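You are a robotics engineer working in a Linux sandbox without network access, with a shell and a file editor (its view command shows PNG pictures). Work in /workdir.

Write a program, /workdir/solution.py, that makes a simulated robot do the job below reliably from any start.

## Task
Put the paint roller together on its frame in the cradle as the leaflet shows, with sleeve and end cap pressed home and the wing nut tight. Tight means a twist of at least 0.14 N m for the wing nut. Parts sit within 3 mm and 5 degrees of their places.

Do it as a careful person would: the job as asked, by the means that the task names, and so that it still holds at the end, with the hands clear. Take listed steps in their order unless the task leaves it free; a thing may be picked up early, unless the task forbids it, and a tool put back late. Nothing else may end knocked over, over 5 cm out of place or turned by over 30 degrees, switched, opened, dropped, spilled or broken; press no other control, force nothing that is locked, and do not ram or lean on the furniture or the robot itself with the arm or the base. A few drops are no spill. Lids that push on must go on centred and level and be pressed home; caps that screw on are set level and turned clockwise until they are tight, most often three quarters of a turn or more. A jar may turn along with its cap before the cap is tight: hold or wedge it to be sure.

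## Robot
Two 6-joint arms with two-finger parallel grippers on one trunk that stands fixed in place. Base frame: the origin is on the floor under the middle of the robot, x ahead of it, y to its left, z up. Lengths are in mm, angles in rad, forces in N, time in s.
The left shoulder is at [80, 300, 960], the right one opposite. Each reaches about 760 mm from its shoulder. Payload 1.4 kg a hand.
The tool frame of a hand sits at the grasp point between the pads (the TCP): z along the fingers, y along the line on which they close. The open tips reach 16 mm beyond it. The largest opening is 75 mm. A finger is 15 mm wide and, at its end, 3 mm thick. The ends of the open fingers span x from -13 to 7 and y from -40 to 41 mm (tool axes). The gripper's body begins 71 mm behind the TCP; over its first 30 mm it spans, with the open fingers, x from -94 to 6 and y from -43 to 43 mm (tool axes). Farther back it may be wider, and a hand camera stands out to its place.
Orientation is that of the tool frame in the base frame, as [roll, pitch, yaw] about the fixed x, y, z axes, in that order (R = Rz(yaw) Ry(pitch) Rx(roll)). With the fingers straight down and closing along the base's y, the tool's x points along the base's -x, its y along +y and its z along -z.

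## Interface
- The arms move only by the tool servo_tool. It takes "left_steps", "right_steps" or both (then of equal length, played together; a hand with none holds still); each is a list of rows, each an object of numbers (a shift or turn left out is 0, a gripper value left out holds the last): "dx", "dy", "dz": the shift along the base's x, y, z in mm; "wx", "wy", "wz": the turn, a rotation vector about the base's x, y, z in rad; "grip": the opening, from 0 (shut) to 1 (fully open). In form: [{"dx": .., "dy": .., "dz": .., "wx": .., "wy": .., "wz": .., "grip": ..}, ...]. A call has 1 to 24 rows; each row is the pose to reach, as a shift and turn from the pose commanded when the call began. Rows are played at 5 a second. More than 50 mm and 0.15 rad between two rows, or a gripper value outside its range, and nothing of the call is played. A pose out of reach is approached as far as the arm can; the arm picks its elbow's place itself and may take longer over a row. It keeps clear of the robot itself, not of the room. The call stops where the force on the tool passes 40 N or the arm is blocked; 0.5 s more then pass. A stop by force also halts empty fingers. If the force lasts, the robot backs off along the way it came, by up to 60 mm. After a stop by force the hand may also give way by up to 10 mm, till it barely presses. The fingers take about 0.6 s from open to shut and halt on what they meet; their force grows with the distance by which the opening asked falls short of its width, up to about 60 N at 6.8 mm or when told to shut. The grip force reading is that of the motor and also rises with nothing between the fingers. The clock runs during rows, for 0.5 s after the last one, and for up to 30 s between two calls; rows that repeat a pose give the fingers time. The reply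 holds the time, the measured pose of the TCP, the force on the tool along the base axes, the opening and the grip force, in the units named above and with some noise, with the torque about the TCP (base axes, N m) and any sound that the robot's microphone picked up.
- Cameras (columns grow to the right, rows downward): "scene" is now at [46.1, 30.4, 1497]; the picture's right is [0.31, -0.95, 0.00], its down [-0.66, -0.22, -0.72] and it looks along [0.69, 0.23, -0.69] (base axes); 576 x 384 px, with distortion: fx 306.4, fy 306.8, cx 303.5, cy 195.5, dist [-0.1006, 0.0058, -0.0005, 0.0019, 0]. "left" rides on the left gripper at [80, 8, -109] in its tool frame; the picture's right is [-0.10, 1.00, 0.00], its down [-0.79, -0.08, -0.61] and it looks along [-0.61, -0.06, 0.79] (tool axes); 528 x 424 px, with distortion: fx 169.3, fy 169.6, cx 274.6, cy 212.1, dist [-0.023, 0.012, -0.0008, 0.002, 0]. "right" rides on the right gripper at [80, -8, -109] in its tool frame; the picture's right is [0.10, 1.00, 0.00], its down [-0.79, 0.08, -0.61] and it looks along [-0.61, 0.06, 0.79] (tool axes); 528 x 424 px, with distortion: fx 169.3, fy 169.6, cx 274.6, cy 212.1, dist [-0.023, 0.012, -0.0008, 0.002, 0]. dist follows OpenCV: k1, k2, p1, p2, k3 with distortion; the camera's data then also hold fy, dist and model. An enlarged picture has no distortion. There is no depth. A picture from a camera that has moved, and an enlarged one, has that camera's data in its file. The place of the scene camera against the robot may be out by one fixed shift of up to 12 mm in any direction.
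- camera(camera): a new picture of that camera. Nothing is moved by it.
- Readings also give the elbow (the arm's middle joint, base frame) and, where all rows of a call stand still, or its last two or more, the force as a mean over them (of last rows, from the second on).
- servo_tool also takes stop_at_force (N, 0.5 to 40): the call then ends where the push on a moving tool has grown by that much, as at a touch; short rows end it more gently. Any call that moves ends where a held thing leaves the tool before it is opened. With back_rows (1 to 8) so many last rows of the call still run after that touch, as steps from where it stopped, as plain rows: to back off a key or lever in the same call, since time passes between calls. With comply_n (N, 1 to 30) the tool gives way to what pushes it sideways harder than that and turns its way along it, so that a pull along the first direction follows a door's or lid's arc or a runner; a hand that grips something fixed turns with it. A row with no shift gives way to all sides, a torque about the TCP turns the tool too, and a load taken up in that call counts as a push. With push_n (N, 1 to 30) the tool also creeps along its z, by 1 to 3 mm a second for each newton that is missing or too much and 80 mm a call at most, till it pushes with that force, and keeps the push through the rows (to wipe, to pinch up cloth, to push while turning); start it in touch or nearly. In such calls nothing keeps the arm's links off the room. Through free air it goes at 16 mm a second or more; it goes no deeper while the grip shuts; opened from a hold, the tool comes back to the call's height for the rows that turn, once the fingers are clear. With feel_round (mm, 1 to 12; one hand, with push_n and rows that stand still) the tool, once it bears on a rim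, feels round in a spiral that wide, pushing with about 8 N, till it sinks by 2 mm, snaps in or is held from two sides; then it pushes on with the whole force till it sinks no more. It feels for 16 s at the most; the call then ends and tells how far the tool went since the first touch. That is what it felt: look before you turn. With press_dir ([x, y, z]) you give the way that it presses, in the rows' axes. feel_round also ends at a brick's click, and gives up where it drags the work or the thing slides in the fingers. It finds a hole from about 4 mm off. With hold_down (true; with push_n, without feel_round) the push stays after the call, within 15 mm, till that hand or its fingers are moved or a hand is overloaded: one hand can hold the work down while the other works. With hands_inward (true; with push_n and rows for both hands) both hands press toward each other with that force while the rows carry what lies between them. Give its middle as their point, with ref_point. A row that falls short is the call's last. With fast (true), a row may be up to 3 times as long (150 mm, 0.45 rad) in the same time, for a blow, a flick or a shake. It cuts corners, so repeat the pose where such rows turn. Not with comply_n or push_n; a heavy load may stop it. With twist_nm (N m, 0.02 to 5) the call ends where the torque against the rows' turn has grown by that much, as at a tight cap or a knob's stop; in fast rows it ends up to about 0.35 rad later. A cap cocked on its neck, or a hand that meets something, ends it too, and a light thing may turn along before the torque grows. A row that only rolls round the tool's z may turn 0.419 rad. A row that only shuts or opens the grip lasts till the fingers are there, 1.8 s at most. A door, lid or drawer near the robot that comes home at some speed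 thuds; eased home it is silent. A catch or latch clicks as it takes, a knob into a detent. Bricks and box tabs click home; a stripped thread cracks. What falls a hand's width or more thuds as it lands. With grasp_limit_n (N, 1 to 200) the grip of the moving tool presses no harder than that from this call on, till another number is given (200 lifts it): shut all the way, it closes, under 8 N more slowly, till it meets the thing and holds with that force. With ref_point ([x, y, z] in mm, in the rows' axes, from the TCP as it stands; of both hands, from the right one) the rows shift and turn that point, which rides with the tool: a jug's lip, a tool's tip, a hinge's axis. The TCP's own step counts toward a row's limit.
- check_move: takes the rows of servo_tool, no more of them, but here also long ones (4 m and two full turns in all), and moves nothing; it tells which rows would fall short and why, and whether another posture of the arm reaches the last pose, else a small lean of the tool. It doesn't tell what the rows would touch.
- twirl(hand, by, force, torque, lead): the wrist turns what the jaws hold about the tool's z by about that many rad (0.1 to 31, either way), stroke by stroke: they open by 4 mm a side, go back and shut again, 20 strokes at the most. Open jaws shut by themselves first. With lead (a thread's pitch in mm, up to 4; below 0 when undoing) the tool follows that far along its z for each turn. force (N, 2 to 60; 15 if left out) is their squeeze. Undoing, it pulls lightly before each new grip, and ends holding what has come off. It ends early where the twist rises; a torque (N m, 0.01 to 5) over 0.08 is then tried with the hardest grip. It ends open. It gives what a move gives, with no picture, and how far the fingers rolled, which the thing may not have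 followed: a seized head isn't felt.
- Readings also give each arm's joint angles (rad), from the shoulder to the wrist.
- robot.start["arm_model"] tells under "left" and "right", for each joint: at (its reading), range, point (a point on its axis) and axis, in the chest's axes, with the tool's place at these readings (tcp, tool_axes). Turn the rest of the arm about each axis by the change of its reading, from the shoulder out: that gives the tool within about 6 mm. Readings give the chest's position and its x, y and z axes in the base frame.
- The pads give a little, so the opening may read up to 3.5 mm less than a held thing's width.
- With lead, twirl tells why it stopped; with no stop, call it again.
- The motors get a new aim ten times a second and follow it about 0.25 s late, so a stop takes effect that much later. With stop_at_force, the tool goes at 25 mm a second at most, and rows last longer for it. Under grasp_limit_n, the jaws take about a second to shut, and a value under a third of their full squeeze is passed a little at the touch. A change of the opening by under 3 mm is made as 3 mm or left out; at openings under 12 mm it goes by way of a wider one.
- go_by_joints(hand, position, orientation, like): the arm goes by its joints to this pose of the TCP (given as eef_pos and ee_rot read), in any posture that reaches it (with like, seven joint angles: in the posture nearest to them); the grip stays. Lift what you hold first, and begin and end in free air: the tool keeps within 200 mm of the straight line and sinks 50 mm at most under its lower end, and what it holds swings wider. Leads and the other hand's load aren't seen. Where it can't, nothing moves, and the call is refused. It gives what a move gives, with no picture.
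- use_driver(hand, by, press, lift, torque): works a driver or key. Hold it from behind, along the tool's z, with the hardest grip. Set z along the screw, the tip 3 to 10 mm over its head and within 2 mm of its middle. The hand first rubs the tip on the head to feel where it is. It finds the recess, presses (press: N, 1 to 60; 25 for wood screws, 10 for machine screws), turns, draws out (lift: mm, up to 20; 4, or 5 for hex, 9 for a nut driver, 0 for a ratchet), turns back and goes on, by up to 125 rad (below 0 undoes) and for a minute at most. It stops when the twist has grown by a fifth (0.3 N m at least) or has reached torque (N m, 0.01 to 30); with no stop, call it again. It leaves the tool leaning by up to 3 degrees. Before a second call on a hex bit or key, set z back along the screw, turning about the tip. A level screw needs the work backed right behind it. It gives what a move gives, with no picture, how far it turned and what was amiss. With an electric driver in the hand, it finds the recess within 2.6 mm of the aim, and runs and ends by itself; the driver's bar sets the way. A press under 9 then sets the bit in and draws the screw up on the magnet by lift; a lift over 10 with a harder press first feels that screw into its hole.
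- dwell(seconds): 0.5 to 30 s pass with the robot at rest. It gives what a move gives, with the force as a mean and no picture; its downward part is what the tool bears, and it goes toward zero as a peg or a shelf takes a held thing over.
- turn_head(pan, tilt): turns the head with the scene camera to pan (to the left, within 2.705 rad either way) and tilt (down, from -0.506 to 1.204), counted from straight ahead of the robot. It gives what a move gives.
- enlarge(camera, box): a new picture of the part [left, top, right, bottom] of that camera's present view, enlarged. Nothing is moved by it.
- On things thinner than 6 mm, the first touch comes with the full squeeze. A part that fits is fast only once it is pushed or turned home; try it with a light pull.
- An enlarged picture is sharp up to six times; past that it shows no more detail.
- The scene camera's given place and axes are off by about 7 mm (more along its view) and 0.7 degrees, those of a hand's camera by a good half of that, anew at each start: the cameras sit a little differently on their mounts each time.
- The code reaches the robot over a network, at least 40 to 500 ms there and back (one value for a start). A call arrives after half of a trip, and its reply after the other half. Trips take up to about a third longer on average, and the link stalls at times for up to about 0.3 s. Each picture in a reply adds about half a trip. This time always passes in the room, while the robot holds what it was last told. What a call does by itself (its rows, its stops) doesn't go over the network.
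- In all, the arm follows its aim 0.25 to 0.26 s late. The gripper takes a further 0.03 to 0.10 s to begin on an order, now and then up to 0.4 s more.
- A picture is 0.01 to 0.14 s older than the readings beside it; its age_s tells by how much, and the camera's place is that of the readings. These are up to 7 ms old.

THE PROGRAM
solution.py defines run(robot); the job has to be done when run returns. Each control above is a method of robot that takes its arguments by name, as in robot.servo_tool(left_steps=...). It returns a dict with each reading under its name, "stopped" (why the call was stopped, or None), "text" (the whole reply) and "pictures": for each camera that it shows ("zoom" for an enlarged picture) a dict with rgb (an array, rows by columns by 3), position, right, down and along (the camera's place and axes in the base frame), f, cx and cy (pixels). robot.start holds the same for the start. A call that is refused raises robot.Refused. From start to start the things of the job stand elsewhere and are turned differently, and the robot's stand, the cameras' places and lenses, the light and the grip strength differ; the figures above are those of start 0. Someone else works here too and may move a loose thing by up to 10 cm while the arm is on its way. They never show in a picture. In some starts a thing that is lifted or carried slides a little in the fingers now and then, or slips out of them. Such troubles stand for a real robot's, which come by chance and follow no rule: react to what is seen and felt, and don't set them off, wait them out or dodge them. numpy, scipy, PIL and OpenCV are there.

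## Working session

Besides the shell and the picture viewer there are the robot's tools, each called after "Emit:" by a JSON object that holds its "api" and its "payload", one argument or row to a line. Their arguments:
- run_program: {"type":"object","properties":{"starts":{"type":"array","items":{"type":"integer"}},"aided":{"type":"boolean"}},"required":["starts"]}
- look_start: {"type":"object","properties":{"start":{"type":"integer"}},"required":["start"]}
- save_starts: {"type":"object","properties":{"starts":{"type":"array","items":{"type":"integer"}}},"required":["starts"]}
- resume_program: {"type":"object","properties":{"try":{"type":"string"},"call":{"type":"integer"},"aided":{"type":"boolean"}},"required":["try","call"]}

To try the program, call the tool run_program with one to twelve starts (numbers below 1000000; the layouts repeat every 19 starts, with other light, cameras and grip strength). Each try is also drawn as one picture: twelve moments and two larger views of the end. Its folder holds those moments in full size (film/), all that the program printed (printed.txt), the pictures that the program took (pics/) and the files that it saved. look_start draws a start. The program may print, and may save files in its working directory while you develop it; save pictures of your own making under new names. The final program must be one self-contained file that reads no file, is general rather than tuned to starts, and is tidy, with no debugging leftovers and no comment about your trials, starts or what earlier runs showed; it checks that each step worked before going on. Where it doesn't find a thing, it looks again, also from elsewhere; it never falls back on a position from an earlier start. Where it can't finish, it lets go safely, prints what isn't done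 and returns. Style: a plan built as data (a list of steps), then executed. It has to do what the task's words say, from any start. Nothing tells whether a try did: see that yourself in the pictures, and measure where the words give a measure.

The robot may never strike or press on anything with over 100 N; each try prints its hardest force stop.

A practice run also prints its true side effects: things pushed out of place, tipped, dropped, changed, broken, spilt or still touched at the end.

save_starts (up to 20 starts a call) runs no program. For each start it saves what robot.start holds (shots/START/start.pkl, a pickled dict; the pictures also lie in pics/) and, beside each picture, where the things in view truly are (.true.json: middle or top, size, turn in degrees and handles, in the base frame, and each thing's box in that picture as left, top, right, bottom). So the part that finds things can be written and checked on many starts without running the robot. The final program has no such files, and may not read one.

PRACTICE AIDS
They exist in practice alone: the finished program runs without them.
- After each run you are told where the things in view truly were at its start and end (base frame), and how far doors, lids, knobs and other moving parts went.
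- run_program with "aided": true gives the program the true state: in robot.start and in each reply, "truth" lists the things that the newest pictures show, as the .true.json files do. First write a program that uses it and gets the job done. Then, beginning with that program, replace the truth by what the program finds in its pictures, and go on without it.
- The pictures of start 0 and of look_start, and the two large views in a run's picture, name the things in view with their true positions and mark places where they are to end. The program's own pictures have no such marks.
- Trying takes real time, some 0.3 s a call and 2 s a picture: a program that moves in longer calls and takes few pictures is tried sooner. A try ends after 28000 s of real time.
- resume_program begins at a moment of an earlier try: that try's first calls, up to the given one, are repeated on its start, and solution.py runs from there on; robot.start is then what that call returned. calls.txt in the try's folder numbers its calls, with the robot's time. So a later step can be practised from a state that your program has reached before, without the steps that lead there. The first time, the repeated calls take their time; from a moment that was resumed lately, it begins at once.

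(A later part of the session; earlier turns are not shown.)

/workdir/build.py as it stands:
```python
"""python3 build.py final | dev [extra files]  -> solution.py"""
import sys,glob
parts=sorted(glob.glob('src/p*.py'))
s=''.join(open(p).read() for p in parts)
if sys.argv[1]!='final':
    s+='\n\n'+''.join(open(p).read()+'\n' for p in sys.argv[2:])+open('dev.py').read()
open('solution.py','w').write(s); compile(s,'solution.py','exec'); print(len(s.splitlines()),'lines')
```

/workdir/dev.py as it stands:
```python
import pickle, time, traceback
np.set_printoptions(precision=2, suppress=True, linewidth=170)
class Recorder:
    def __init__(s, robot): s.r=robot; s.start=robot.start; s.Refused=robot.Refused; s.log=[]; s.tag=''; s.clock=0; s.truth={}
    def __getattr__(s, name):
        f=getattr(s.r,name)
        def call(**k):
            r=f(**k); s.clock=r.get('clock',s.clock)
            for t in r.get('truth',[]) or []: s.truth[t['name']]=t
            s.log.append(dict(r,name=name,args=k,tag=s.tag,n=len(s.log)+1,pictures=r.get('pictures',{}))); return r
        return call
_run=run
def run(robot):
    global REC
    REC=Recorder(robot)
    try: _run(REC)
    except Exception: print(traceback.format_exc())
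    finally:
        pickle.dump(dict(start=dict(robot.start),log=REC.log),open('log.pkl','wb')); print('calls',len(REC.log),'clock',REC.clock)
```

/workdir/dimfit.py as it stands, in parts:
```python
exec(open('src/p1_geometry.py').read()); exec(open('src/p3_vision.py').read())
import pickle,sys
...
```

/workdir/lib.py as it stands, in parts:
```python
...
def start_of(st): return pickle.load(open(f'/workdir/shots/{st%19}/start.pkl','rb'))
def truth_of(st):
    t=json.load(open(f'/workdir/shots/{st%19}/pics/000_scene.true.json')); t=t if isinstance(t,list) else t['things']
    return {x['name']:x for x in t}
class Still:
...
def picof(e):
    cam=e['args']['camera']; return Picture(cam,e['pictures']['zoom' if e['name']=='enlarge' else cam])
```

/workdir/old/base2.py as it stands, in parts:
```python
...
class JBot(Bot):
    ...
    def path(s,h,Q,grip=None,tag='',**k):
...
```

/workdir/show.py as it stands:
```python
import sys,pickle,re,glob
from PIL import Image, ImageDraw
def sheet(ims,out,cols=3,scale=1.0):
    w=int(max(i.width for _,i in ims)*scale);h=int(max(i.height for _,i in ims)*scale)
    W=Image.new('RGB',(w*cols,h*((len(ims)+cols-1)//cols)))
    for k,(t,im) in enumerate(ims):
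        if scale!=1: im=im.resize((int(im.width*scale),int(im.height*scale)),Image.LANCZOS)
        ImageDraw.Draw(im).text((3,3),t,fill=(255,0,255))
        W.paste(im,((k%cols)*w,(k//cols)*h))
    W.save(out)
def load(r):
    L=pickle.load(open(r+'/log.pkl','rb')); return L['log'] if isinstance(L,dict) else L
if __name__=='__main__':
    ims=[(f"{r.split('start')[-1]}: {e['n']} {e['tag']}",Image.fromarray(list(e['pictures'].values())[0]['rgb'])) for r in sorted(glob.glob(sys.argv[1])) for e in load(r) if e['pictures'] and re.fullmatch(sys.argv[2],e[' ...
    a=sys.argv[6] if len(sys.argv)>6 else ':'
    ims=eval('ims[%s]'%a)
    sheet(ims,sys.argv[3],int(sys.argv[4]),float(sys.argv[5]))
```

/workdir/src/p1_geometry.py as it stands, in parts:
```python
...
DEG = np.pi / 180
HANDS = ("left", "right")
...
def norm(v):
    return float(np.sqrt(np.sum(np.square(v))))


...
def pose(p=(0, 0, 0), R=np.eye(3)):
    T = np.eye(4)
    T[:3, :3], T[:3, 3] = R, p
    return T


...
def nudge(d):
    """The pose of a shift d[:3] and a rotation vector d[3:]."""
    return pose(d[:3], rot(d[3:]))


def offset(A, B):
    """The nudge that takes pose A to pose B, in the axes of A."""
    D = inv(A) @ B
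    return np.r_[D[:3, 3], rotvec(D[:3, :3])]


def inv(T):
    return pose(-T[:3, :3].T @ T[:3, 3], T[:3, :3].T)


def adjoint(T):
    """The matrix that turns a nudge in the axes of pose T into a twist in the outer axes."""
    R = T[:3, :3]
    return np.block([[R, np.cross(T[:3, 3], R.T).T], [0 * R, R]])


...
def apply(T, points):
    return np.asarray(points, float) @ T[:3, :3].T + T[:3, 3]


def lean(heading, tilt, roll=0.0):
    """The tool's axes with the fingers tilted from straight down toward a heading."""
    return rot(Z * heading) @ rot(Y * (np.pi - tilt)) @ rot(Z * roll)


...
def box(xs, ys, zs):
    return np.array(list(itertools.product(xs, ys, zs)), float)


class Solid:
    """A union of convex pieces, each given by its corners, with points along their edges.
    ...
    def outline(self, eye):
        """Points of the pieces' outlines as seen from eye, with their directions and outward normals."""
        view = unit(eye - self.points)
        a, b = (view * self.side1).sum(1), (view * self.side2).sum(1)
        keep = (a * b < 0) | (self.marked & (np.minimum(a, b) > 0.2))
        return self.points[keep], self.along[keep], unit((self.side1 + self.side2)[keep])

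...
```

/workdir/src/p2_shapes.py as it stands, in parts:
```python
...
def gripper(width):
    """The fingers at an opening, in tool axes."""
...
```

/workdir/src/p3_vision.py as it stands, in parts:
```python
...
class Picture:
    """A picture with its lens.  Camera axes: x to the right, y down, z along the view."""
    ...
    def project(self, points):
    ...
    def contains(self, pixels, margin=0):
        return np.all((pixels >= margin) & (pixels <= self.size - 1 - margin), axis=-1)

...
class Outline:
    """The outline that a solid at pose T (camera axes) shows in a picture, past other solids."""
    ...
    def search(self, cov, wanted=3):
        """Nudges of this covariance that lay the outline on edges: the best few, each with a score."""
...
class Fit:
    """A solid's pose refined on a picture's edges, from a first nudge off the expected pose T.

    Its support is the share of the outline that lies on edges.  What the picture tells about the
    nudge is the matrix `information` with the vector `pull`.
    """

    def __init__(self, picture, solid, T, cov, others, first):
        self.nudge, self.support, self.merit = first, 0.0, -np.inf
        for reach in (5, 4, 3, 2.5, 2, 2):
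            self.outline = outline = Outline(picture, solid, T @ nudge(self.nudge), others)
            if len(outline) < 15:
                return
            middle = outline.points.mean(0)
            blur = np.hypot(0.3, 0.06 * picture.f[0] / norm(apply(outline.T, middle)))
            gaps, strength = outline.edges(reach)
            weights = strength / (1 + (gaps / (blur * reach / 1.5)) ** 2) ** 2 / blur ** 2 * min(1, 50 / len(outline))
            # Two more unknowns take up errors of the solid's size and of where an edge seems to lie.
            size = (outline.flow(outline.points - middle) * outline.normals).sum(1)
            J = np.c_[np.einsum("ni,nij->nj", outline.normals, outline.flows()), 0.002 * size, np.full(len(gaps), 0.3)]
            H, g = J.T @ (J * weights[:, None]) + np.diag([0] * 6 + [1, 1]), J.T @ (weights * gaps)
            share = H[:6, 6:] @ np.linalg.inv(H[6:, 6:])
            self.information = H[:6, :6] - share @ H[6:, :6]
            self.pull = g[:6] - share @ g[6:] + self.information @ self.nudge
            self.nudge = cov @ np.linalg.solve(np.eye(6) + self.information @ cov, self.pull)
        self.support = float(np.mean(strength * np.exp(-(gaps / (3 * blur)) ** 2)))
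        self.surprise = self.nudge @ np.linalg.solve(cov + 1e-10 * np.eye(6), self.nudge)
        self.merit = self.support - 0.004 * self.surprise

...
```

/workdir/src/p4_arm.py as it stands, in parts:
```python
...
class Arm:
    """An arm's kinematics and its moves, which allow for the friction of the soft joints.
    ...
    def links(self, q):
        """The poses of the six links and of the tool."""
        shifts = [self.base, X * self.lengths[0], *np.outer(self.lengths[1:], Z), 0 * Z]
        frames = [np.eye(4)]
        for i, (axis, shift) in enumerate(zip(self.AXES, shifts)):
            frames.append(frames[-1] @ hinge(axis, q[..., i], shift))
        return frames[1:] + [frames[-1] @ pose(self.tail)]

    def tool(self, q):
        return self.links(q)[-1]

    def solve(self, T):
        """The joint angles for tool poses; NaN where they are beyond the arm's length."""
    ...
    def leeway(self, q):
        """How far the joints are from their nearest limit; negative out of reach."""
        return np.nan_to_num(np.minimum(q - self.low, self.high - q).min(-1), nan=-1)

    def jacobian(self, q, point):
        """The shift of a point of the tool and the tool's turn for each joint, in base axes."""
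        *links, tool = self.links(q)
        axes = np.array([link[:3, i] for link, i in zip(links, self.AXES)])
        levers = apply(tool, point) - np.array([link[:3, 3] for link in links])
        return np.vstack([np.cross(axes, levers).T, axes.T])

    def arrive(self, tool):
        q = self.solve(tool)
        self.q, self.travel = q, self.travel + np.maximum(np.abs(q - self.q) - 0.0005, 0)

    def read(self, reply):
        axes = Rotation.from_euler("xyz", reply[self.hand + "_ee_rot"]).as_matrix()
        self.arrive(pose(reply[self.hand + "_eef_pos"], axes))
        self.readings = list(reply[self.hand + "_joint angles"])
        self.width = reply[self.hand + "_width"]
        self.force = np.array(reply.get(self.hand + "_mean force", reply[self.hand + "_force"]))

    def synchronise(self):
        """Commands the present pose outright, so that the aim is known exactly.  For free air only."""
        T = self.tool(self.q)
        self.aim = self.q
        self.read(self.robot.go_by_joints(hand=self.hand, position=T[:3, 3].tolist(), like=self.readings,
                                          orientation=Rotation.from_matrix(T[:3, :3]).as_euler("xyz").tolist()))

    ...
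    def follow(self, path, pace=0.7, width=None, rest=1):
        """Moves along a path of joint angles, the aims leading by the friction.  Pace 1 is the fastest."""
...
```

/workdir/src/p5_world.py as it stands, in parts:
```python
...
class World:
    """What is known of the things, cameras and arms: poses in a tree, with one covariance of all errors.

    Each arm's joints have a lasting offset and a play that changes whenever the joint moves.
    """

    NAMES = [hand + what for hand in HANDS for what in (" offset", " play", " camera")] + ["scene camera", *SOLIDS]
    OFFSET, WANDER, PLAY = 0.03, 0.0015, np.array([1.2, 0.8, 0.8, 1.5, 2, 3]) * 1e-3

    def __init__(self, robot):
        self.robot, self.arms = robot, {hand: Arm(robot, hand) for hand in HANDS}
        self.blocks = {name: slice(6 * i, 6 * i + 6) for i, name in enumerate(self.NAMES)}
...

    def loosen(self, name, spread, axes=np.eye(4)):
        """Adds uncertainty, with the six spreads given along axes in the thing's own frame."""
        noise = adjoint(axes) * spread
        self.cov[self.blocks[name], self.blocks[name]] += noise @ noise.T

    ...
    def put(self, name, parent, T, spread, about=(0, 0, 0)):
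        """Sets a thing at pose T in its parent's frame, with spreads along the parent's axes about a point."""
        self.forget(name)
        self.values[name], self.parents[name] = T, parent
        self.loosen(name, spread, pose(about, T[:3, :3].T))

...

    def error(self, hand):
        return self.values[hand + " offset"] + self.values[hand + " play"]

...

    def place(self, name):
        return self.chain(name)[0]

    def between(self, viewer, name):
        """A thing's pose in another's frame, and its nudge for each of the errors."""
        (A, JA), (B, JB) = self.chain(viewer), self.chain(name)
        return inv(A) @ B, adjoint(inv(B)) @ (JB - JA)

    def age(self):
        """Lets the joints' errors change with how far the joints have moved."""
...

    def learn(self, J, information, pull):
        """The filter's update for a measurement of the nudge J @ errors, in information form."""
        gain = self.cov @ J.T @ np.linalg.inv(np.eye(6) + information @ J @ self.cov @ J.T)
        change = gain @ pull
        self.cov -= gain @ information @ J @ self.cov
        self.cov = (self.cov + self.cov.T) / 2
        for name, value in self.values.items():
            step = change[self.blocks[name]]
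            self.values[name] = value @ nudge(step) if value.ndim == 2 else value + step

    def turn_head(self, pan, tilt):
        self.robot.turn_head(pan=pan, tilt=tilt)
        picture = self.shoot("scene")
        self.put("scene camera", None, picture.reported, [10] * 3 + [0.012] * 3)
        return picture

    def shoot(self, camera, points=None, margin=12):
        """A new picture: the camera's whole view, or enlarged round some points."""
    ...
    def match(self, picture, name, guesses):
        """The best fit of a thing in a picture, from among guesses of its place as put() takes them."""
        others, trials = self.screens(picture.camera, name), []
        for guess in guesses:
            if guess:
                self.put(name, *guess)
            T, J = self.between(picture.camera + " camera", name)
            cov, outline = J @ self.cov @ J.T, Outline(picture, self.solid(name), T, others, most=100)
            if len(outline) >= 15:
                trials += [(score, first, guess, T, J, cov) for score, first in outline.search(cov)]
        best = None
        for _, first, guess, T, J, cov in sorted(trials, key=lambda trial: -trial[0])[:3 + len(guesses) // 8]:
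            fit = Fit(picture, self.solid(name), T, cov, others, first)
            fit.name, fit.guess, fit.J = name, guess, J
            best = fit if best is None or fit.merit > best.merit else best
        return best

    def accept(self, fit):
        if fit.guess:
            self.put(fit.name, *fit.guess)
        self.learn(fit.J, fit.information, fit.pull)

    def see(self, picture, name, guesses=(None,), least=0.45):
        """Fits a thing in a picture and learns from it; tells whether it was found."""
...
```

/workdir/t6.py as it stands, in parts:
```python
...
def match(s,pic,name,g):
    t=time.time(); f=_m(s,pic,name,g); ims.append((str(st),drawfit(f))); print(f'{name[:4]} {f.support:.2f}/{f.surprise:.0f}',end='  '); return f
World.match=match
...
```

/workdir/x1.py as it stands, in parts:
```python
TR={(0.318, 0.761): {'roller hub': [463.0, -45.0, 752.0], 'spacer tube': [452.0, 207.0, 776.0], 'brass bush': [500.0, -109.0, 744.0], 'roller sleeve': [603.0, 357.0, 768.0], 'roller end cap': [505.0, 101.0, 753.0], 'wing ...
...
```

View /workdir/v/m1.png

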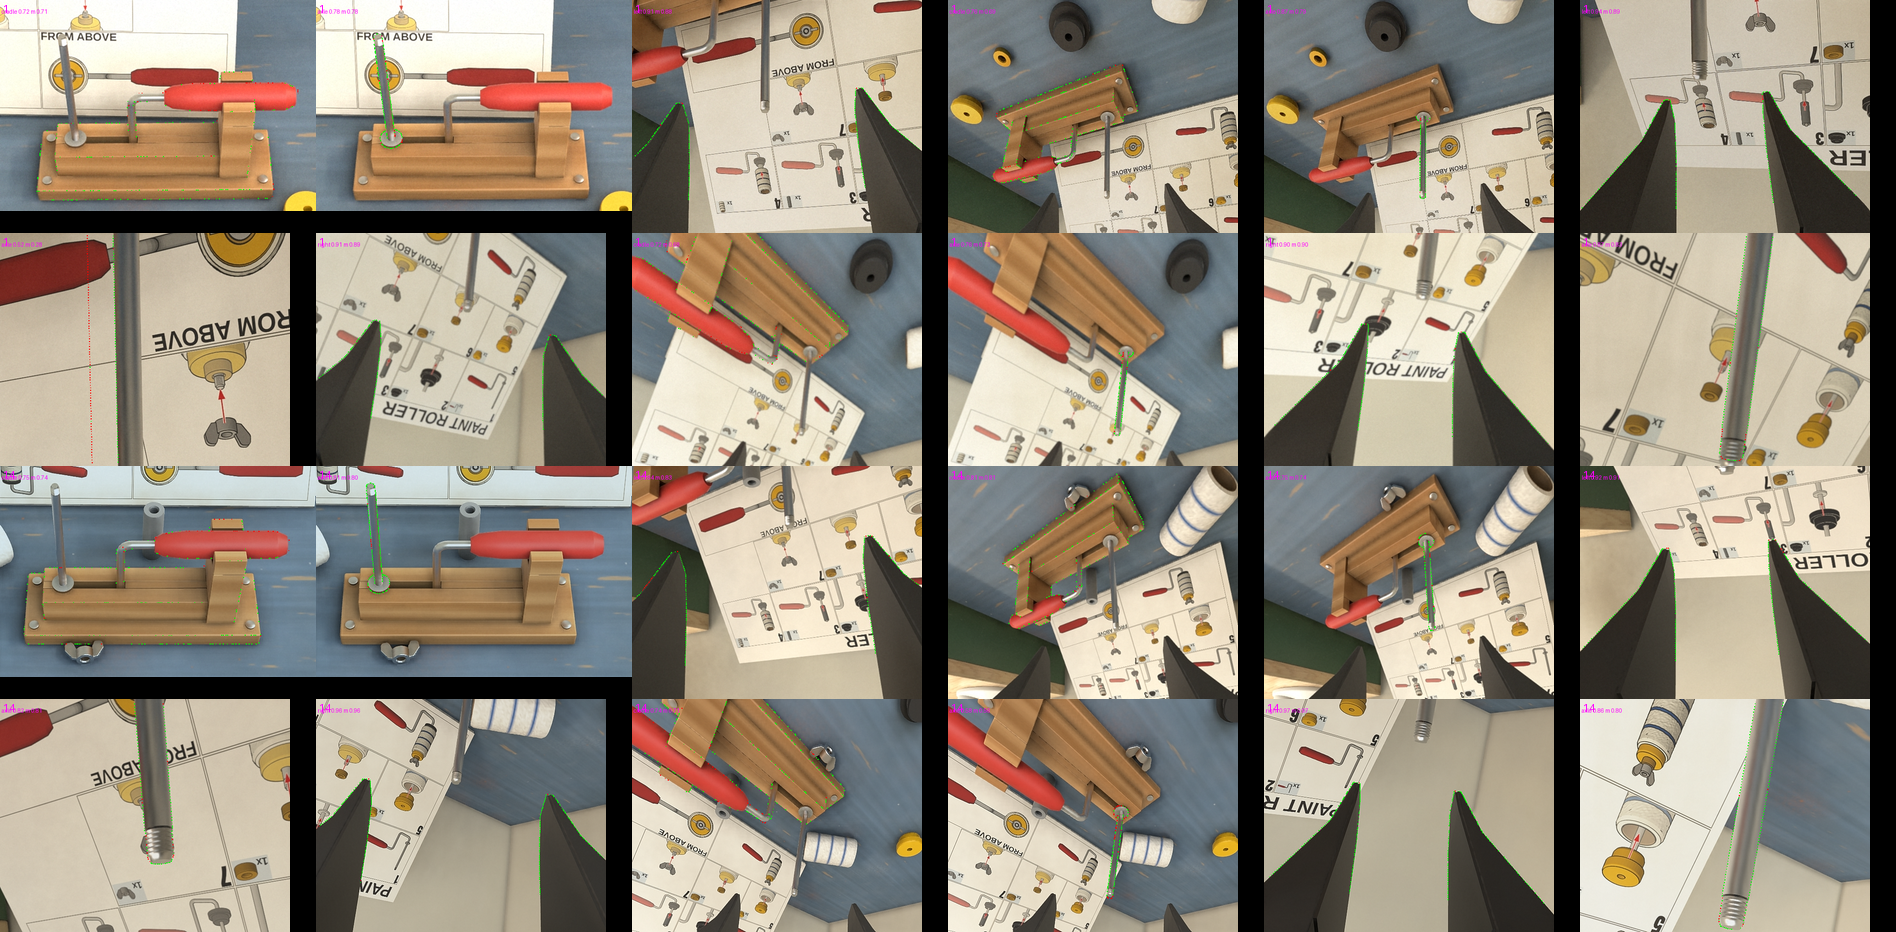

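```bash
cd /workdir; head -1 x1.py > x2.py; cat >> x2.py <<'EOF'
def run(robot):
    w=World(robot); arms=w.arms; k=min(TR,key=lambda k:norm(np.array(k)-robot.start['head pan, tilt'])); tr=dict(TR[k]); rng=np.random.default_rng(3)
    for h,y in (('left',1),('right',-1)):
        a=arms[h]; T=a.tool(a.q)
        a.follow([a.solve(pose((T[0,3],T[1,3],1000),lean(0,20*DEG))),a.solve(pose((230,y*320,1010),lean(0,20*DEG)))]); a.synchronise()
    c=np.array(tr['roller frame'])+[0,100,0]; c[2]=740; C=apply(pose(c),np.vstack([SOLIDS['cradle'].corners,SOLIDS['axle'].corners]))
    for h,y in (('left',1),('right',-1)):
        a=arms[h]; home=a.q; n=0
        robot.tag='own '+h; w.shoot(h,apply(w.place(h),box((0,5),(-40,40),(-25,16))))
        while n<26:
            az=rng.uniform(-1.1,1.1); d=rng.uniform(30,260); p=np.r_[c[:2]+[0,-50]-d*np.array([np.cos(az),np.sin(az)]),rng.uniform(880,1080)]
            T=pose(p,lean(az+rng.uniform(-.35,.35),rng.uniform(0,70)*DEG,rng.uniform(-.5,.5))); q=a.solve(T)
            if a.leeway(q)<.1 or q[2]<.45: continue
            px=w.lenses[h].project(apply(inv(T@w.mounts[h]),C))
            if not w.lenses[h].contains(px,15).all() or px[:,1].max()>260: continue
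            ok=True
            for qq in np.linspace(a.q,q,15):
                P=apply(a.tool(qq),np.vstack([PALM.corners,gripper(75).corners]))
                ok&=P[:,2].min()>845 and np.all((P[:,2]>965)|(P[:,0]<c[0]-60)) and P[:,0].max()<c[0]+70 and P[:,1].max()<c[1]+440 and np.all((P[:,1]>c[1]-370)|(P[:,2]>980)) and (y*P[:,1]).min()>-200
            if not ok: continue
            robot.tag='move'; a.follow([q],rest=2); robot.tag='cradle '+h; w.shoot(h,C,25); n+=1
        T=a.tool(a.q); a.follow([a.solve(pose((c[0]-200,y*120,1080),lean(-y*.3,50*DEG))),home])
EOF
python3 build.py dev x2.py
```

```text
789 lines
```

Emit:
{"api": "run_program", "payload": {
  "starts": [1,13,14],
  "aided": true
}}

```text
start 1: the program ran to its end; ended at 189 s after 113 calls; force stops 0; side effects: none; picture: runs/011_start1/film.png
truly, at the start (base frame, mm): roller hub middle [501.0, 89.0, 752.0], turned 46.0 degrees; spacer tube middle [515.0, 360.0, 776.0], turned 132.0 degrees; brass bush middle [498.0, -17.0, 744.0], turned 103.0 degrees; roller sleeve middle [475.0, 237.0, 768.0], turned 65.0 degrees; roller end cap middle [539.0, -135.0, 753.0], turned -18.0 degrees; wing nut middle [384.0, -145.0, 749.0], turned 72.0 degrees; paint stirring stick middle [498.0, -590.0, 912.0], turned -93.0 degrees; roller frame middle [610.0, -7.0, 846.0], turned -90.0 degrees; paint roller leaflet middle [779.0, 137.0, 873.0], turned -92.0 degrees
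truly, at the end (base frame, mm): roller hub middle [501.0, 89.0, 752.0], turned 46.0 degrees; spacer tube middle [515.0, 360.0, 776.0], turned 132.0 degrees; brass bush middle [498.0, -17.0, 744.0], turned 103.0 degrees; roller sleeve middle [475.0, 237.0, 768.0], turned 65.0 degrees; roller end cap middle [539.0, -135.0, 753.0], turned -18.0 degrees; wing nut middle [384.0, -145.0, 749.0], turned 72.0 degrees; paint stirring stick middle [498.0, -590.0, 912.0], turned -93.0 degrees
truly, parts that move: desk fan speed dial turns from 0 (shut) to 120 (open) degrees: 0 at the start, 0 to 0 on the way, 0 at the end
calls 113 clock 189.4

start 13: the simulator could not run this start; take another

start 14: the program ran to its end; ended at 237 s after 113 calls; force stops 0; side effects: none; picture: runs/011_start14/film.png
truly, at the start (base frame, mm): roller hub middle [389.0, 49.0, 752.0], turned 48.0 degrees; spacer tube middle [642.0, -48.0, 776.0], turned -101.0 degrees; brass bush middle [438.0, -251.0, 744.0], turned -134.0 degrees; roller sleeve middle [611.0, 156.0, 768.0], turned 36.0 degrees; roller end cap middle [494.0, 254.0, 753.0], turned -12.0 degrees; wing nut middle [508.0, 24.0, 749.0], turned 96.0 degrees; roller frame middle [560.0, -57.0, 846.0], turned -90.0 degrees; desk fan speed dial middle [687.0, -542.0, 957.0], turned to 0.0 degrees (shut 0.0, open 120.0); top left paint counter drawer middle [576.0, -660.0, 779.0], slid to 0.0 (shut 0.0, open 475.0); desk fan middle [753.0, -518.0, 1109.0], turned -70.0 degrees
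truly, at the end (base frame, mm): roller hub middle [389.0, 49.0, 752.0], turned 48.0 degrees; spacer tube middle [642.0, -48.0, 776.0], turned -101.0 degrees; brass bush middle [438.0, -251.0, 744.0], turned -134.0 degrees; roller sleeve middle [611.0, 156.0, 768.0], turned 36.0 degrees; roller end cap middle [494.0, 254.0, 753.0], turned -12.0 degrees; wing nut middle [508.0, 24.0, 749.0], turned 96.0 degrees; paint stirring stick middle [448.0, -640.0, 912.0], turned -93.0 degrees; roller frame middle [560.0, -57.0, 846.0], turned -90.0 degrees
truly, parts that move: desk fan speed dial turns from 0 (shut) to 120 (open) degrees: 0 at the start, 0 to 0 on the way, 0 at the end; top left paint counter drawer slides from 0 (shut) to 475 (open) mm: 0 at the start, 0 to 0 on the way, 0 at the end; desk fan vanes turns from 0 (shut) to 180 (open) degrees: 0 at the start, 0 to 0 on the way, 0 at the end
calls 113 clock 236.7
```

```bash
cd /workdir; cat > t7.py <<'EOF'
exec(open('lib.py').read())
from scipy.optimize import least_squares
import os
if not os.path.exists('t7.pkl'):
  out={}
  for st in (1,14):
    D=pickle.load(open(f'runs/011_start{st}/log.pkl','rb')); w=World(Still(D['start'])); c=np.array(truth_of(st)['roller frame']['centre'])+[0,100,0]; W=pose((c[0],c[1],740))
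    both=Solid(*SOLIDS['cradle'].pieces[:3],creases=True,spacing=1.5); prev={}
    for e in D['log']:
        if not e['pictures']:
            for h,a in w.arms.items(): prev[h]=a.q; a.read(e)
            continue
        pic=picof(e); h=pic.camera; a=w.arms[h]; a.arrive(pic.reported@inv(w.mounts[h]))
        if e['tag'].startswith('own'): w.see(pic,h); continue
        M=w.values[h+' camera']; T=inv(a.tool(a.q)@M)@W; A=adjoint(inv(inv(a.tool(a.q))@W)); cov=A@np.diag(np.array([12,12,12,.05,.05,.05])**2)@A.T
        oth=[(gripper(75),inv(M),1),(OWN_PALM,inv(M),0)]; best=None
        for it in range(3):
            for s,f in Outline(pic,SOLIDS['cradle'],T,oth,100).search(cov):
                fit=Fit(pic,SOLIDS['cradle'],T,cov,oth,f)
                if best is None or fit.support>best[0]: best=(fit.support,T@nudge(fit.nudge),fit.information)
            T=best[1]; cov=cov*.3
        out.setdefault((st,h),[]).append((a.q,np.sign(a.q-prev[h]),W@inv(best[1])@inv(M),best[0],best[2],W,M))
  pickle.dump(out,open('t7.pkl','wb'))
out=pickle.load(open('t7.pkl','rb'))
for (st,h),L in out.items():
    a=Arm(Still(start_of(st)),h); print(st,h,np.round([l[3] for l in L],2)); L=[l for l in L if l[3]>.65]
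    E=np.array([offset(a.tool(l[0]),l[2]) for l in L]); print(' raw tool-frame mean',E.mean(0)*[1,1,1,57,57,57],'sd',E.std(0)*[1,1,1,57,57,57])
    qm=np.mean([l[0] for l in L],0)
    def grav(q):
        ls=a.links(q); t=np.zeros(6)
        for k,(m,p) in enumerate([(0,0*Z),(1.3,Z*132),(1,Z*126),(.4,Z*50),(.4,Z*20),(.7,Z*60)]):
            P=apply(ls[k],p)
            for i in range(k+1): t[i]+=np.cross(P-ls[i][:3,3],-Z*m*9.81e-3)@ls[i][:3,a.AXES[i]]
        return t
    G=[grav(l[0]) for l in L]
    for terms in (['off'],['tool'],['off','tool'],['off','tool','base'],['off','tool','back'],['off','tool','scale'],['off','tool','sag'],['off','tool','base','back','scale'],['off','tool','base','back','scale','sag','len']):
        def res(x):
            p={t:x[6*i:6*i+6] for i,t in enumerate(terms)}; z=np.zeros(6); r=[]; L0=a.lengths.copy(); a.lengths=L0+p.get('len',z)[:4]*300
            for l,g in zip(L,G):
                q=l[0]+p.get('off',z)+p.get('back',z)*l[1]+p.get('scale',z)*(l[0]-qm)+p.get('sag',z)*g/5
                T=nudge(p.get('base',z)*[300,300,300,1,1,1])@a.tool(q)@nudge(p.get('tool',z)*[300,300,300,1,1,1]); r.append(offset(T,l[2])*[1,1,1,300,300,300])
            a.lengths=L0
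            return np.r_[np.ravel(r),x*10]
        s=least_squares(res,np.zeros(6*len(terms))); r=s.fun[:6*len(L)].reshape(-1,6)
        print('  ',terms,np.sqrt((r**2).mean(0))*[1,1,1,.19,.19,.19],*([f'{t} {s.x[6*i:6*i+6]*([300,300,300,57,57,57] if t in("tool","base") else np.full(6,57))}' for i,t in enumerate(terms)] if len(terms) in(1,2,7) else []))
EOF
time python3 t7.py
```

```text
1 left [0.78 0.81 0.84 0.81 0.77 0.75 0.79 0.78 0.83 0.79 0.79 0.79 0.75 0.83 0.8  0.79 0.8  0.78 0.84 0.76 0.82 0.77 0.75 0.77 0.77 0.79]
 raw tool-frame mean [ 5.28  9.44  6.06 -0.09  4.86 -3.25] sd [6.63 8.13 4.84 2.96 1.24 1.92]
   ['off'] [5.22 4.68 2.6  0.67 0.72 0.39] off [ 2.12  3.41 -4.5   6.76  1.66 -2.21]
   ['tool'] [7.02 7.85 4.74 3.03 1.21 1.83] tool [ 5.27  9.44  6.06 -0.09  4.87 -3.26]
   ['off', 'tool'] [3.21 3.68 2.58 0.4  0.46 0.37] off [ 1.51  2.11 -2.38  5.74  0.85 -1.35] tool [-7.02  1.19  2.34  0.74  0.65 -1.38]
   ['off', 'tool', 'base'] [1.02 1.38 1.16 0.22 0.19 0.24]
   ['off', 'tool', 'back'] [2.86 3.09 2.23 0.43 0.54 0.33]
   ['off', 'tool', 'scale'] [2.36 2.82 1.33 0.37 0.59 0.38]
   ['off', 'tool', 'sag'] [2.62 3.66 1.86 0.39 0.5  0.38]
   ['off', 'tool', 'base', 'back', 'scale'] [0.89 1.01 0.79 0.18 0.2  0.11]
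   ['off', 'tool', 'base', 'back', 'scale', 'sag', 'len'] [0.78 0.9  0.64 0.17 0.16 0.11] off [ 1.07 -0.09 -0.72  5.18  0.47 -2.34] tool [-1.7  -3.38  4.59 -0.39  0.05 -2.24] base [15.58 -0.72  9.78 -0.75  0.05 -1.9 ] back [-0.19 -0.11 -0.01 -0.02 -0.05 -0.1 ] scale [ 0.9   0.19  0.66  0.55 -0.52 -0.02] sag [0.   0.51 0.62 3.49 1.81 0.  ] len [-0.61 -0.88 -0.02 -0.75  0.    0.  ]
1 right [0.74 0.62 0.68 0.65 0.74 0.74 0.65 0.76 0.77 0.74 0.62 0.68 0.73 0.63 0.76 0.66 0.7  0.75 0.74 0.72 0.74 0.73 0.64 0.67 0.71 0.74]
 raw tool-frame mean [-1.32 -4.16  0.76  2.75  1.28 -2.22] sd [2.64 1.99 1.62 0.87 1.35 0.61]
   ['off'] [2.99 2.41 1.52 0.32 0.35 0.19] off [ 0.44  2.31 -3.84  3.96  2.68 -1.34]
   ['tool'] [2.64 1.99 1.61 0.88 1.35 0.58] tool [-1.32 -4.16  0.76  2.75  1.28 -2.22]
   ['off', 'tool'] [2.11 2.39 1.14 0.3  0.29 0.19] off [ 0.29  1.69 -2.09  2.45  2.53 -0.76] tool [-2.84  1.06 -2.52  0.25  0.44 -0.79]
   ['off', 'tool', 'base'] [1.38 1.68 0.64 0.28 0.29 0.14]
   ['off', 'tool', 'back'] [1.69 1.53 1.09 0.28 0.3  0.12]
   ['off', 'tool', 'scale'] [1.85 1.59 1.07 0.29 0.3  0.17]
   ['off', 'tool', 'sag'] [2.16 2.15 1.08 0.32 0.22 0.21]
   ['off', 'tool', 'base', 'back', 'scale'] [1.3  1.19 0.64 0.23 0.28 0.09]
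   ['off', 'tool', 'base', 'back', 'scale', 'sag', 'len'] [1.16 1.07 0.74 0.23 0.25 0.08] off [ 0.98  1.3  -1.26  1.07  3.11 -0.64] tool [-0.88  1.87 -5.53  0.23  0.11 -0.69] base [-6.08 -0.12 11.59 -0.43  1.34 -0.23] back [-0.22 -0.03 -0.02 -0.02 -0.17 -0.11] scale [ 1.14  0.91 -0.26 -0.38  0.91  0.1 ] sag [-0.   -0.79  1.09  1.46  2.18  0.  ] len [-3.7   0.3   0.8   1.84  0.    0.  ]
14 left [0.8  0.81 0.77 0.82 0.84 0.75 0.74 0.8  0.76 0.81 0.81 0.76 0.84 0.8  0.77 0.8  0.79 0.85 0.72 0.82 0.8  0.76 0.8  0.78 0.78 0.76]
 raw tool-frame mean [-1.24 -2.6  -3.83  0.41 -0.26 -0.22] sd [1.49 1.34 1.01 0.49 0.49 0.16]
   ['off'] [1.57 1.29 1.6  0.26 0.26 0.18] off [-0.17 -0.63  0.13 -0.1   0.41 -0.24]
   ['tool'] [1.49 1.34 1.01 0.49 0.49 0.16] tool [-1.24 -2.6  -3.83  0.41 -0.26 -0.22]
   ['off', 'tool'] [1.51 1.26 1.22 0.2  0.22 0.2 ] off [ 0.08 -0.62  0.65 -0.79  0.6  -0.02] tool [-0.36 -1.59 -2.49 -0.18  0.14  0.03]
   ['off', 'tool', 'base'] [0.81 1.15 0.62 0.16 0.22 0.21]
   ['off', 'tool', 'back'] [1.56 0.86 1.05 0.18 0.22 0.16]
   ['off', 'tool', 'scale'] [1.24 1.17 0.84 0.13 0.25 0.14]
   ['off', 'tool', 'sag'] [1.2  1.27 0.83 0.14 0.25 0.17]
   ['off', 'tool', 'base', 'back', 'scale'] [0.77 0.64 0.64 0.12 0.2  0.08]
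   ['off', 'tool', 'base', 'back', 'scale', 'sag', 'len'] [0.69 0.54 0.48 0.1  0.16 0.09] off [ 0.61  1.24 -1.29 -1.31  0.66 -0.15] tool [-0.94 -2.59  2.04 -0.28  0.15 -0.08] base [ 6.4  -3.42  8.66 -0.34 -0.59 -0.76] back [-0.17 -0.02 -0.02 -0.05 -0.07 -0.09] scale [ 0.94 -1.08 -0.32 -0.41 -0.43  0.04] sag [ 0.    0.45  0.57 -0.87  1.   -0.  ] len [-2.59  0.17  0.64 -0.22  0.    0.  ]
14 right [0.78 0.73 0.68 0.69 0.77 0.72 0.79 0.78 0.8  0.81 0.72 0.76 0.83 0.79 0.78 0.7  0.69 0.82 0.72 0.83 0.79 0.7  0.69 0.7  0.81 0.75]
 raw tool-frame mean [ 0.35 -2.77 -0.27  1.87  1.37 -4.86] sd [1.96 2.59 2.33 0.87 1.22 0.83]
   ['off'] [2.44 2.97 2.1  0.48 0.41 0.33] off [ 0.72  1.43 -2.2   2.71  2.2  -4.11]
   ['tool'] [1.89 2.62 2.36 0.9  1.21 0.81] tool [ 0.35 -2.77 -0.27  1.87  1.37 -4.86]
   ['off', 'tool'] [1.71 2.05 1.98 0.31 0.29 0.31] off [ 0.28  1.04 -1.16  1.93  1.68 -2.25] tool [-2.5   1.62 -1.68  0.56  0.18 -2.29]
   ['off', 'tool', 'base'] [1.64 1.71 1.44 0.29 0.25 0.29]
   ['off', 'tool', 'back'] [1.46 1.51 1.76 0.31 0.29 0.25]
   ['off', 'tool', 'scale'] [1.47 1.84 1.55 0.26 0.29 0.24]
   ['off', 'tool', 'sag'] [1.7  1.83 1.81 0.29 0.28 0.29]
   ['off', 'tool', 'base', 'back', 'scale'] [1.44 1.32 1.24 0.24 0.22 0.17]
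   ['off', 'tool', 'base', 'back', 'scale', 'sag', 'len'] [1.38 1.28 1.15 0.22 0.22 0.18] off [-1.51  0.32 -2.26  2.49  1.23 -2.16] tool [-2.02  0.86  0.11  0.36  0.39 -2.18] base [16.82  0.46 -1.62  0.03 -1.38  1.68] back [-0.24 -0.03 -0.04 -0.03 -0.12 -0.09] scale [ 0.35  0.31  2.11  1.08 -0.21  0.06] sag [-0.    1.24  0.02  3.08  3.38 -0.  ] len [ 1.81 -1.62 -1.39 -1.25  0.    0.  ]
real	0m37.707s
user	1m4.992s
sys	0m0.364s
```

```bash
cd /workdir; python3 - <<'EOF'
s=open('src/p5_world.py').read()
a=s.index('    Each arm\'s joints have'); b=s.index('    def loosen(')
s=s[:a]+'''    An arm stands a little off its place.  Its joints have lasting offsets, sag under their load,
    and have a play that changes whenever they move.
    """

    NAMES = [hand + what for hand in HANDS for what in (" base", " offset", " sag", " play", "", " camera")]
    NAMES += ["scene camera", *SOLIDS]
    OFFSET = np.array([25, 25, 30, 50, 35, 40]) * 1e-3
    SAG = np.array([0, 5, 7, 15, 15, 0]) * 1e-3
    PLAY = np.array([3.5, 1, 1, 1.5, 2, 2.5]) * 1e-3
    WANDER = 0.002

    def __init__(self, robot):
        self.robot, self.arms = robot, {hand: Arm(robot, hand) for hand in HANDS}
        self.blocks = {name: slice(6 * i, 6 * i + 6) for i, name in enumerate(self.NAMES)}
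        self.cov = np.zeros((6 * len(self.NAMES),) * 2)
        self.values, self.parents, self.mounts = {}, {}, {}
        self.lenses = {camera: Picture(camera, data) for camera, data in robot.start["pictures"].items()}
        for hand, arm in self.arms.items():
            self.mounts[hand] = inv(arm.tool(arm.q)) @ self.lenses[hand].reported
            self.put(hand + " base", None, np.eye(4), [15] * 3 + [0.015] * 3, arm.base)
            self.put(hand, hand + " base", np.eye(4), [1.5] * 3 + [0.005] * 3)
            self.put(hand + " camera", hand, self.mounts[hand], [4] * 3 + [0.007] * 3)
            for what, spread in ((" offset", self.OFFSET), (" sag", self.SAG), (" play", self.PLAY)):
                self.values[hand + what] = np.zeros(6)
                self.loosen(hand + what, spread)
            # For all that, the fingertips are read to within some millimetres.
            J = self.between(None, hand)[1][:3]
            self.cov -= self.cov @ J.T @ np.linalg.solve(J @ self.cov @ J.T + 10 ** 2 * np.eye(3), J @ self.cov)

'''+s[b:]
a=s.index('    def error('); b=s.index('    def place(')
s=s[:a]+'''    def error(self, hand, q):
        """The true joint angles less those read, and the levers on which the joints sag."""
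        levers = self.arms[hand].jacobian(q, -100 * Z)[2] / 150
        return self.values[hand + " offset"] + self.values[hand + " play"] + self.values[hand + " sag"] * levers, levers

    def chain(self, name):
        """A thing's pose in the base frame, and its twist there for each of the errors."""
        if name is None:
            return np.eye(4), np.zeros((6, len(self.cov)))
        T, J = self.chain(self.parents[name])
        if name in HANDS:
            arm = self.arms[name]
            error, levers = self.error(name, arm.q)
            tool = arm.tool(arm.q + error)
            screws = adjoint(T) @ arm.jacobian(arm.q + error, inv(tool)[:3, 3])
            J[:, self.blocks[name + " offset"]] = J[:, self.blocks[name + " play"]] = screws
            J[:, self.blocks[name + " sag"]] = screws * levers
            T = T @ tool
        T = T @ self.values[name]
        J[:, self.blocks[name]] = adjoint(T)
        return T, J

    def joints(self, hand, T):
        """The joint readings at which the tool is truly at poses T (near one another, for the sag)."""
        q = self.arms[hand].solve(inv(self.values[hand + " base"]) @ T @ inv(self.values[hand]))
        return q - self.error(hand, np.nan_to_num(q.reshape(-1, 6)[-1]))[0]

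'''+s[b:]
a=s.index('    def learn('); b=s.index('    def turn_head(')
s=s[:a]+'''    def learn(self, viewer, name, seen, information, pull):
        """The filter's update, iterated, for a thing seen at a pose in the viewer's frame."""
        before, change = dict(self.values), np.zeros(len(self.cov))
        for _ in range(3):
            T, J = self.between(viewer, name)
            gain = self.cov @ J.T @ np.linalg.inv(np.eye(6) + information @ J @ self.cov @ J.T)
            change = gain @ (pull + information @ (J @ change - offset(seen, T)))
            for key, value in before.items():
                step = change[self.blocks[key]]
                self.values[key] = value @ nudge(step) if value.ndim == 2 else value + step
        self.cov -= gain @ information @ J @ self.cov
        self.cov = (self.cov + self.cov.T) / 2

'''+s[b:]
s=s.replace("fit.name, fit.guess, fit.J = name, guess, J","fit.name, fit.guess = name, guess").replace("guess, T, J, cov","guess, T, cov")
s=s.replace("self.learn(fit.J, fit.information, fit.pull)",'self.learn(fit.outline.picture.camera + " camera", fit.name, fit.outline.T, fit.information, fit.pull)')
open('src/p5_world.py','w').write(s)
s=open('src/p3_vision.py').read()
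s=s.replace('''            self.pull = g[:6] - share @ g[6:] + self.information @ self.nudge
            self.nudge = cov @ np.linalg.solve(np.eye(6) + self.information @ cov, self.pull)
''','''            self.pull = g[:6] - share @ g[6:]
            self.nudge = cov @ np.linalg.solve(np.eye(6) + self.information @ cov, self.pull + self.information @ self.nudge)
''').replace('''What the picture tells about the
    nudge is the matrix''','''What the picture tells about a
    nudge of the outline is the matrix''')
open('src/p3_vision.py','w').write(s)
EOF
cat > t8.py <<'EOF'
exec(open('lib.py').read())
_m=World.match; R=[]
def match(s,pic,name,g):
    f=_m(s,pic,name,g)
    if name=='cradle':
        T=f.outline.T; T0=T@inv(nudge(f.nudge)); tcp=apply(inv(s.values[pic.camera+' camera']),[0,0,0])
        R.append((f.support,f.surprise,norm(apply(T0@inv(T),tcp)-tcp),norm(f.nudge[3:])/DEG))
    return f
World.match=match
for st in (1,14):
    D=pickle.load(open(f'runs/011_start{st}/log.pkl','rb')); w=World(Still(D['start'])); c=np.array(truth_of(st)['roller frame']['centre'])+[0,100,0]
    w.put('cradle',None,pose((c[0],c[1],740)),[5,5,0,0,0,.01]); R.clear()
    for e in D['log']:
        if not e['pictures']:
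            for h,a in w.arms.items(): a.read(e)
            continue
        pic=picof(e); h=pic.camera; w.arms[h].arrive(pic.reported@inv(w.mounts[h])); w.age()
        w.see(pic,h if e['tag'].startswith('own') else 'cradle')
    for k,n in enumerate(('support','surprise','mm','deg')):
        if k: print(st,n,' '.join(f'{r[k]:.1f}' if k>1 else f'{r[k]:.0f}' for r in R))
    print(min(r[0] for r in R))
    for h in HANDS: print(h,'base',offset(np.eye(4),w.values[h+' base'])*[1,1,1,57,57,57],'off',w.values[h+' offset']/DEG,'sag',w.values[h+' sag']/DEG,'tool',offset(np.eye(4),w.values[h])*[1,1,1,57,57,57])
EOF
python3 t8.py; python3 t6.py 1,14,13,7
```

```text
1 surprise 9 2 2 2 1 2 2 1 1 0 2 1 1 1 1 2 1 2 1 1 0 1 2 0 1 1 3 2 1 0 3 2 1 1 2 2 0 0 2 0 0 0 0 1 0 0 1 1 1 1 0 0
1 mm 14.1 3.4 2.8 2.4 1.4 2.0 1.5 1.2 1.0 0.9 1.2 0.8 0.9 1.5 1.6 1.1 0.3 2.3 0.5 2.0 0.8 0.5 2.2 0.7 1.1 1.4 6.7 3.2 1.3 0.8 1.5 1.6 0.7 0.3 1.8 2.1 1.1 0.6 1.1 0.7 0.6 0.8 0.7 1.2 0.5 0.7 0.7 1.5 1.0 2.1 0.7 0.7
1 deg 8.8 0.6 0.3 0.4 0.3 0.2 0.3 0.1 0.3 0.2 0.3 0.2 0.2 0.2 0.2 0.3 0.2 0.4 0.2 0.2 0.1 0.2 0.3 0.1 0.3 0.3 4.4 0.9 0.4 0.1 0.6 0.2 0.2 0.3 0.3 0.4 0.1 0.0 0.3 0.1 0.1 0.0 0.2 0.3 0.0 0.1 0.2 0.2 0.1 0.3 0.1 0.1
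0.5848675341004388
left base [ 5.46 -0.08  6.66 -0.35  0.94 -0.02] off [-0.06 -0.59  0.7   5.28  0.45 -4.01] sag [ 0.    0.01 -0.03 -0.51 -0.13  0.  ] tool [-0.68 -1.43  0.9  -0.24 -0.02 -0.03]
right base [-8.21  0.81 10.81 -0.15  0.78  0.16] off [ 0.46 -0.    0.4   0.94  2.95 -1.36] sag [ 0.   -0.   -0.11 -0.54 -0.34  0.  ] tool [ 0.26  0.73 -0.18  0.13  0.04 -0.04]
14 surprise 1 3 1 1 1 1 1 0 1 0 1 1 2 0 0 0 1 1 1 0 0 0 1 0 1 1 5 3 6 3 0 2 1 3 1 1 0 0 1 0 2 3 3 1 1 1 0 2 1 1 1 1
14 mm 6.9 5.8 1.5 1.0 2.2 1.2 1.2 1.1 1.0 0.7 1.3 0.6 1.0 0.7 0.7 0.5 2.0 0.9 1.1 0.6 0.4 0.2 0.7 0.7 1.0 0.6 4.7 4.4 2.6 1.5 0.6 2.3 1.3 1.8 1.8 1.5 1.2 0.6 2.1 0.4 1.9 1.4 0.8 0.6 0.6 0.8 0.4 1.1 0.8 0.2 1.2 0.7
14 deg 0.9 0.6 0.3 0.1 0.3 0.2 0.1 0.1 0.1 0.2 0.2 0.3 0.1 0.1 0.2 0.2 0.3 0.2 0.1 0.1 0.1 0.1 0.2 0.2 0.3 0.3 5.5 0.9 0.9 0.5 0.1 0.4 0.3 0.3 0.3 0.4 0.1 0.2 0.3 0.1 0.4 0.5 0.4 0.2 0.3 0.2 0.1 0.3 0.2 0.2 0.3 0.1
0.5787805929011386
left base [-5.2   5.91  6.04  0.19  0.04  0.01] off [ 0.16 -0.42  0.34 -1.48  0.76  0.06] sag [ 0.   -0.17 -0.07 -0.39 -0.19  0.  ] tool [-0.6  -2.01  1.2  -0.09  0.09  0.05]
right base [12.42 -4.44 -0.93 -0.51 -0.47  0.08] off [ 0.08 -0.15 -0.38  1.7   1.4  -4.17] sag [ 0.   -0.17 -0.27 -0.52 -0.25  0.  ] tool [-0.24  1.25 -0.84  0.18  0.16 -0.09]

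start 1
crad 0.72/2  axle 0.78/3  left 0.90/6  crad 0.83/8  axle 0.90/2  left 0.95/8  axle 0.95/1  righ 0.91/5  crad 0.74/2  axle 0.75/7  righ 0.87/0  axle 0.91/3  
 [-1.17 -0.51  0.  ] axle [-0.12  0.37  0.05 -0.14  0.45 -0.  ] off [ 0.21  0.6   0.32  4.61  0.37 -4.16] [ 0.66  0.13  0.47  1.39  2.35 -1.47] 2

start 14
crad 0.75/3  axle 0.82/3  left 0.84/2  crad 0.78/0  axle 0.75/3  left 0.93/1  axle 0.87/2  righ 0.96/1  crad 0.75/5  axle 0.76/5  righ 0.97/0  axle 0.86/4  
 [1.33 0.15 0.  ] axle [-0.1   0.49 -0.06 -0.31  0.47 -0.  ] off [-0.3  -0.01  0.07 -1.09 -0.04 -0.24] [ 0.43  0.15  0.2   1.67  1.59 -4.42] 2

start 13
crad 0.76/2  axle 0.85/4  left 0.77/1  crad 0.75/4  axle 0.67/2  left 0.89/3  axle 0.74/4  righ 0.96/8  crad 0.77/4  axle 0.87/13  righ 0.95/1  axle 0.88/1  
 [0.48 0.64 0.  ] axle [-0.22  0.43 -0.02 -0.35  0.46 -0.  ] off [-0.39 -0.41 -0.62 -0.9  -1.41  3.37] [ 0.58 -0.24 -0.48 -0.9  -0.26 -3.52] 2

start 7
crad 0.69/1  axle 0.88/4  left 0.88/2  crad 0.80/2  axle 0.87/3  left 0.95/4  axle 0.92/0  righ 0.93/1  crad 0.78/1  axle 0.82/6  righ 0.95/1  axle 0.78/3  
 [ 2.76 -0.56  0.  ] axle [-0.03  0.6  -0.1  -0.17  0.63 -0.  ] off [ 0.25  0.27 -0.07  1.69 -1.2  -0.62] [ 0.49 -0.3  -0.18 -1.93  2.08  2.32] 2
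```

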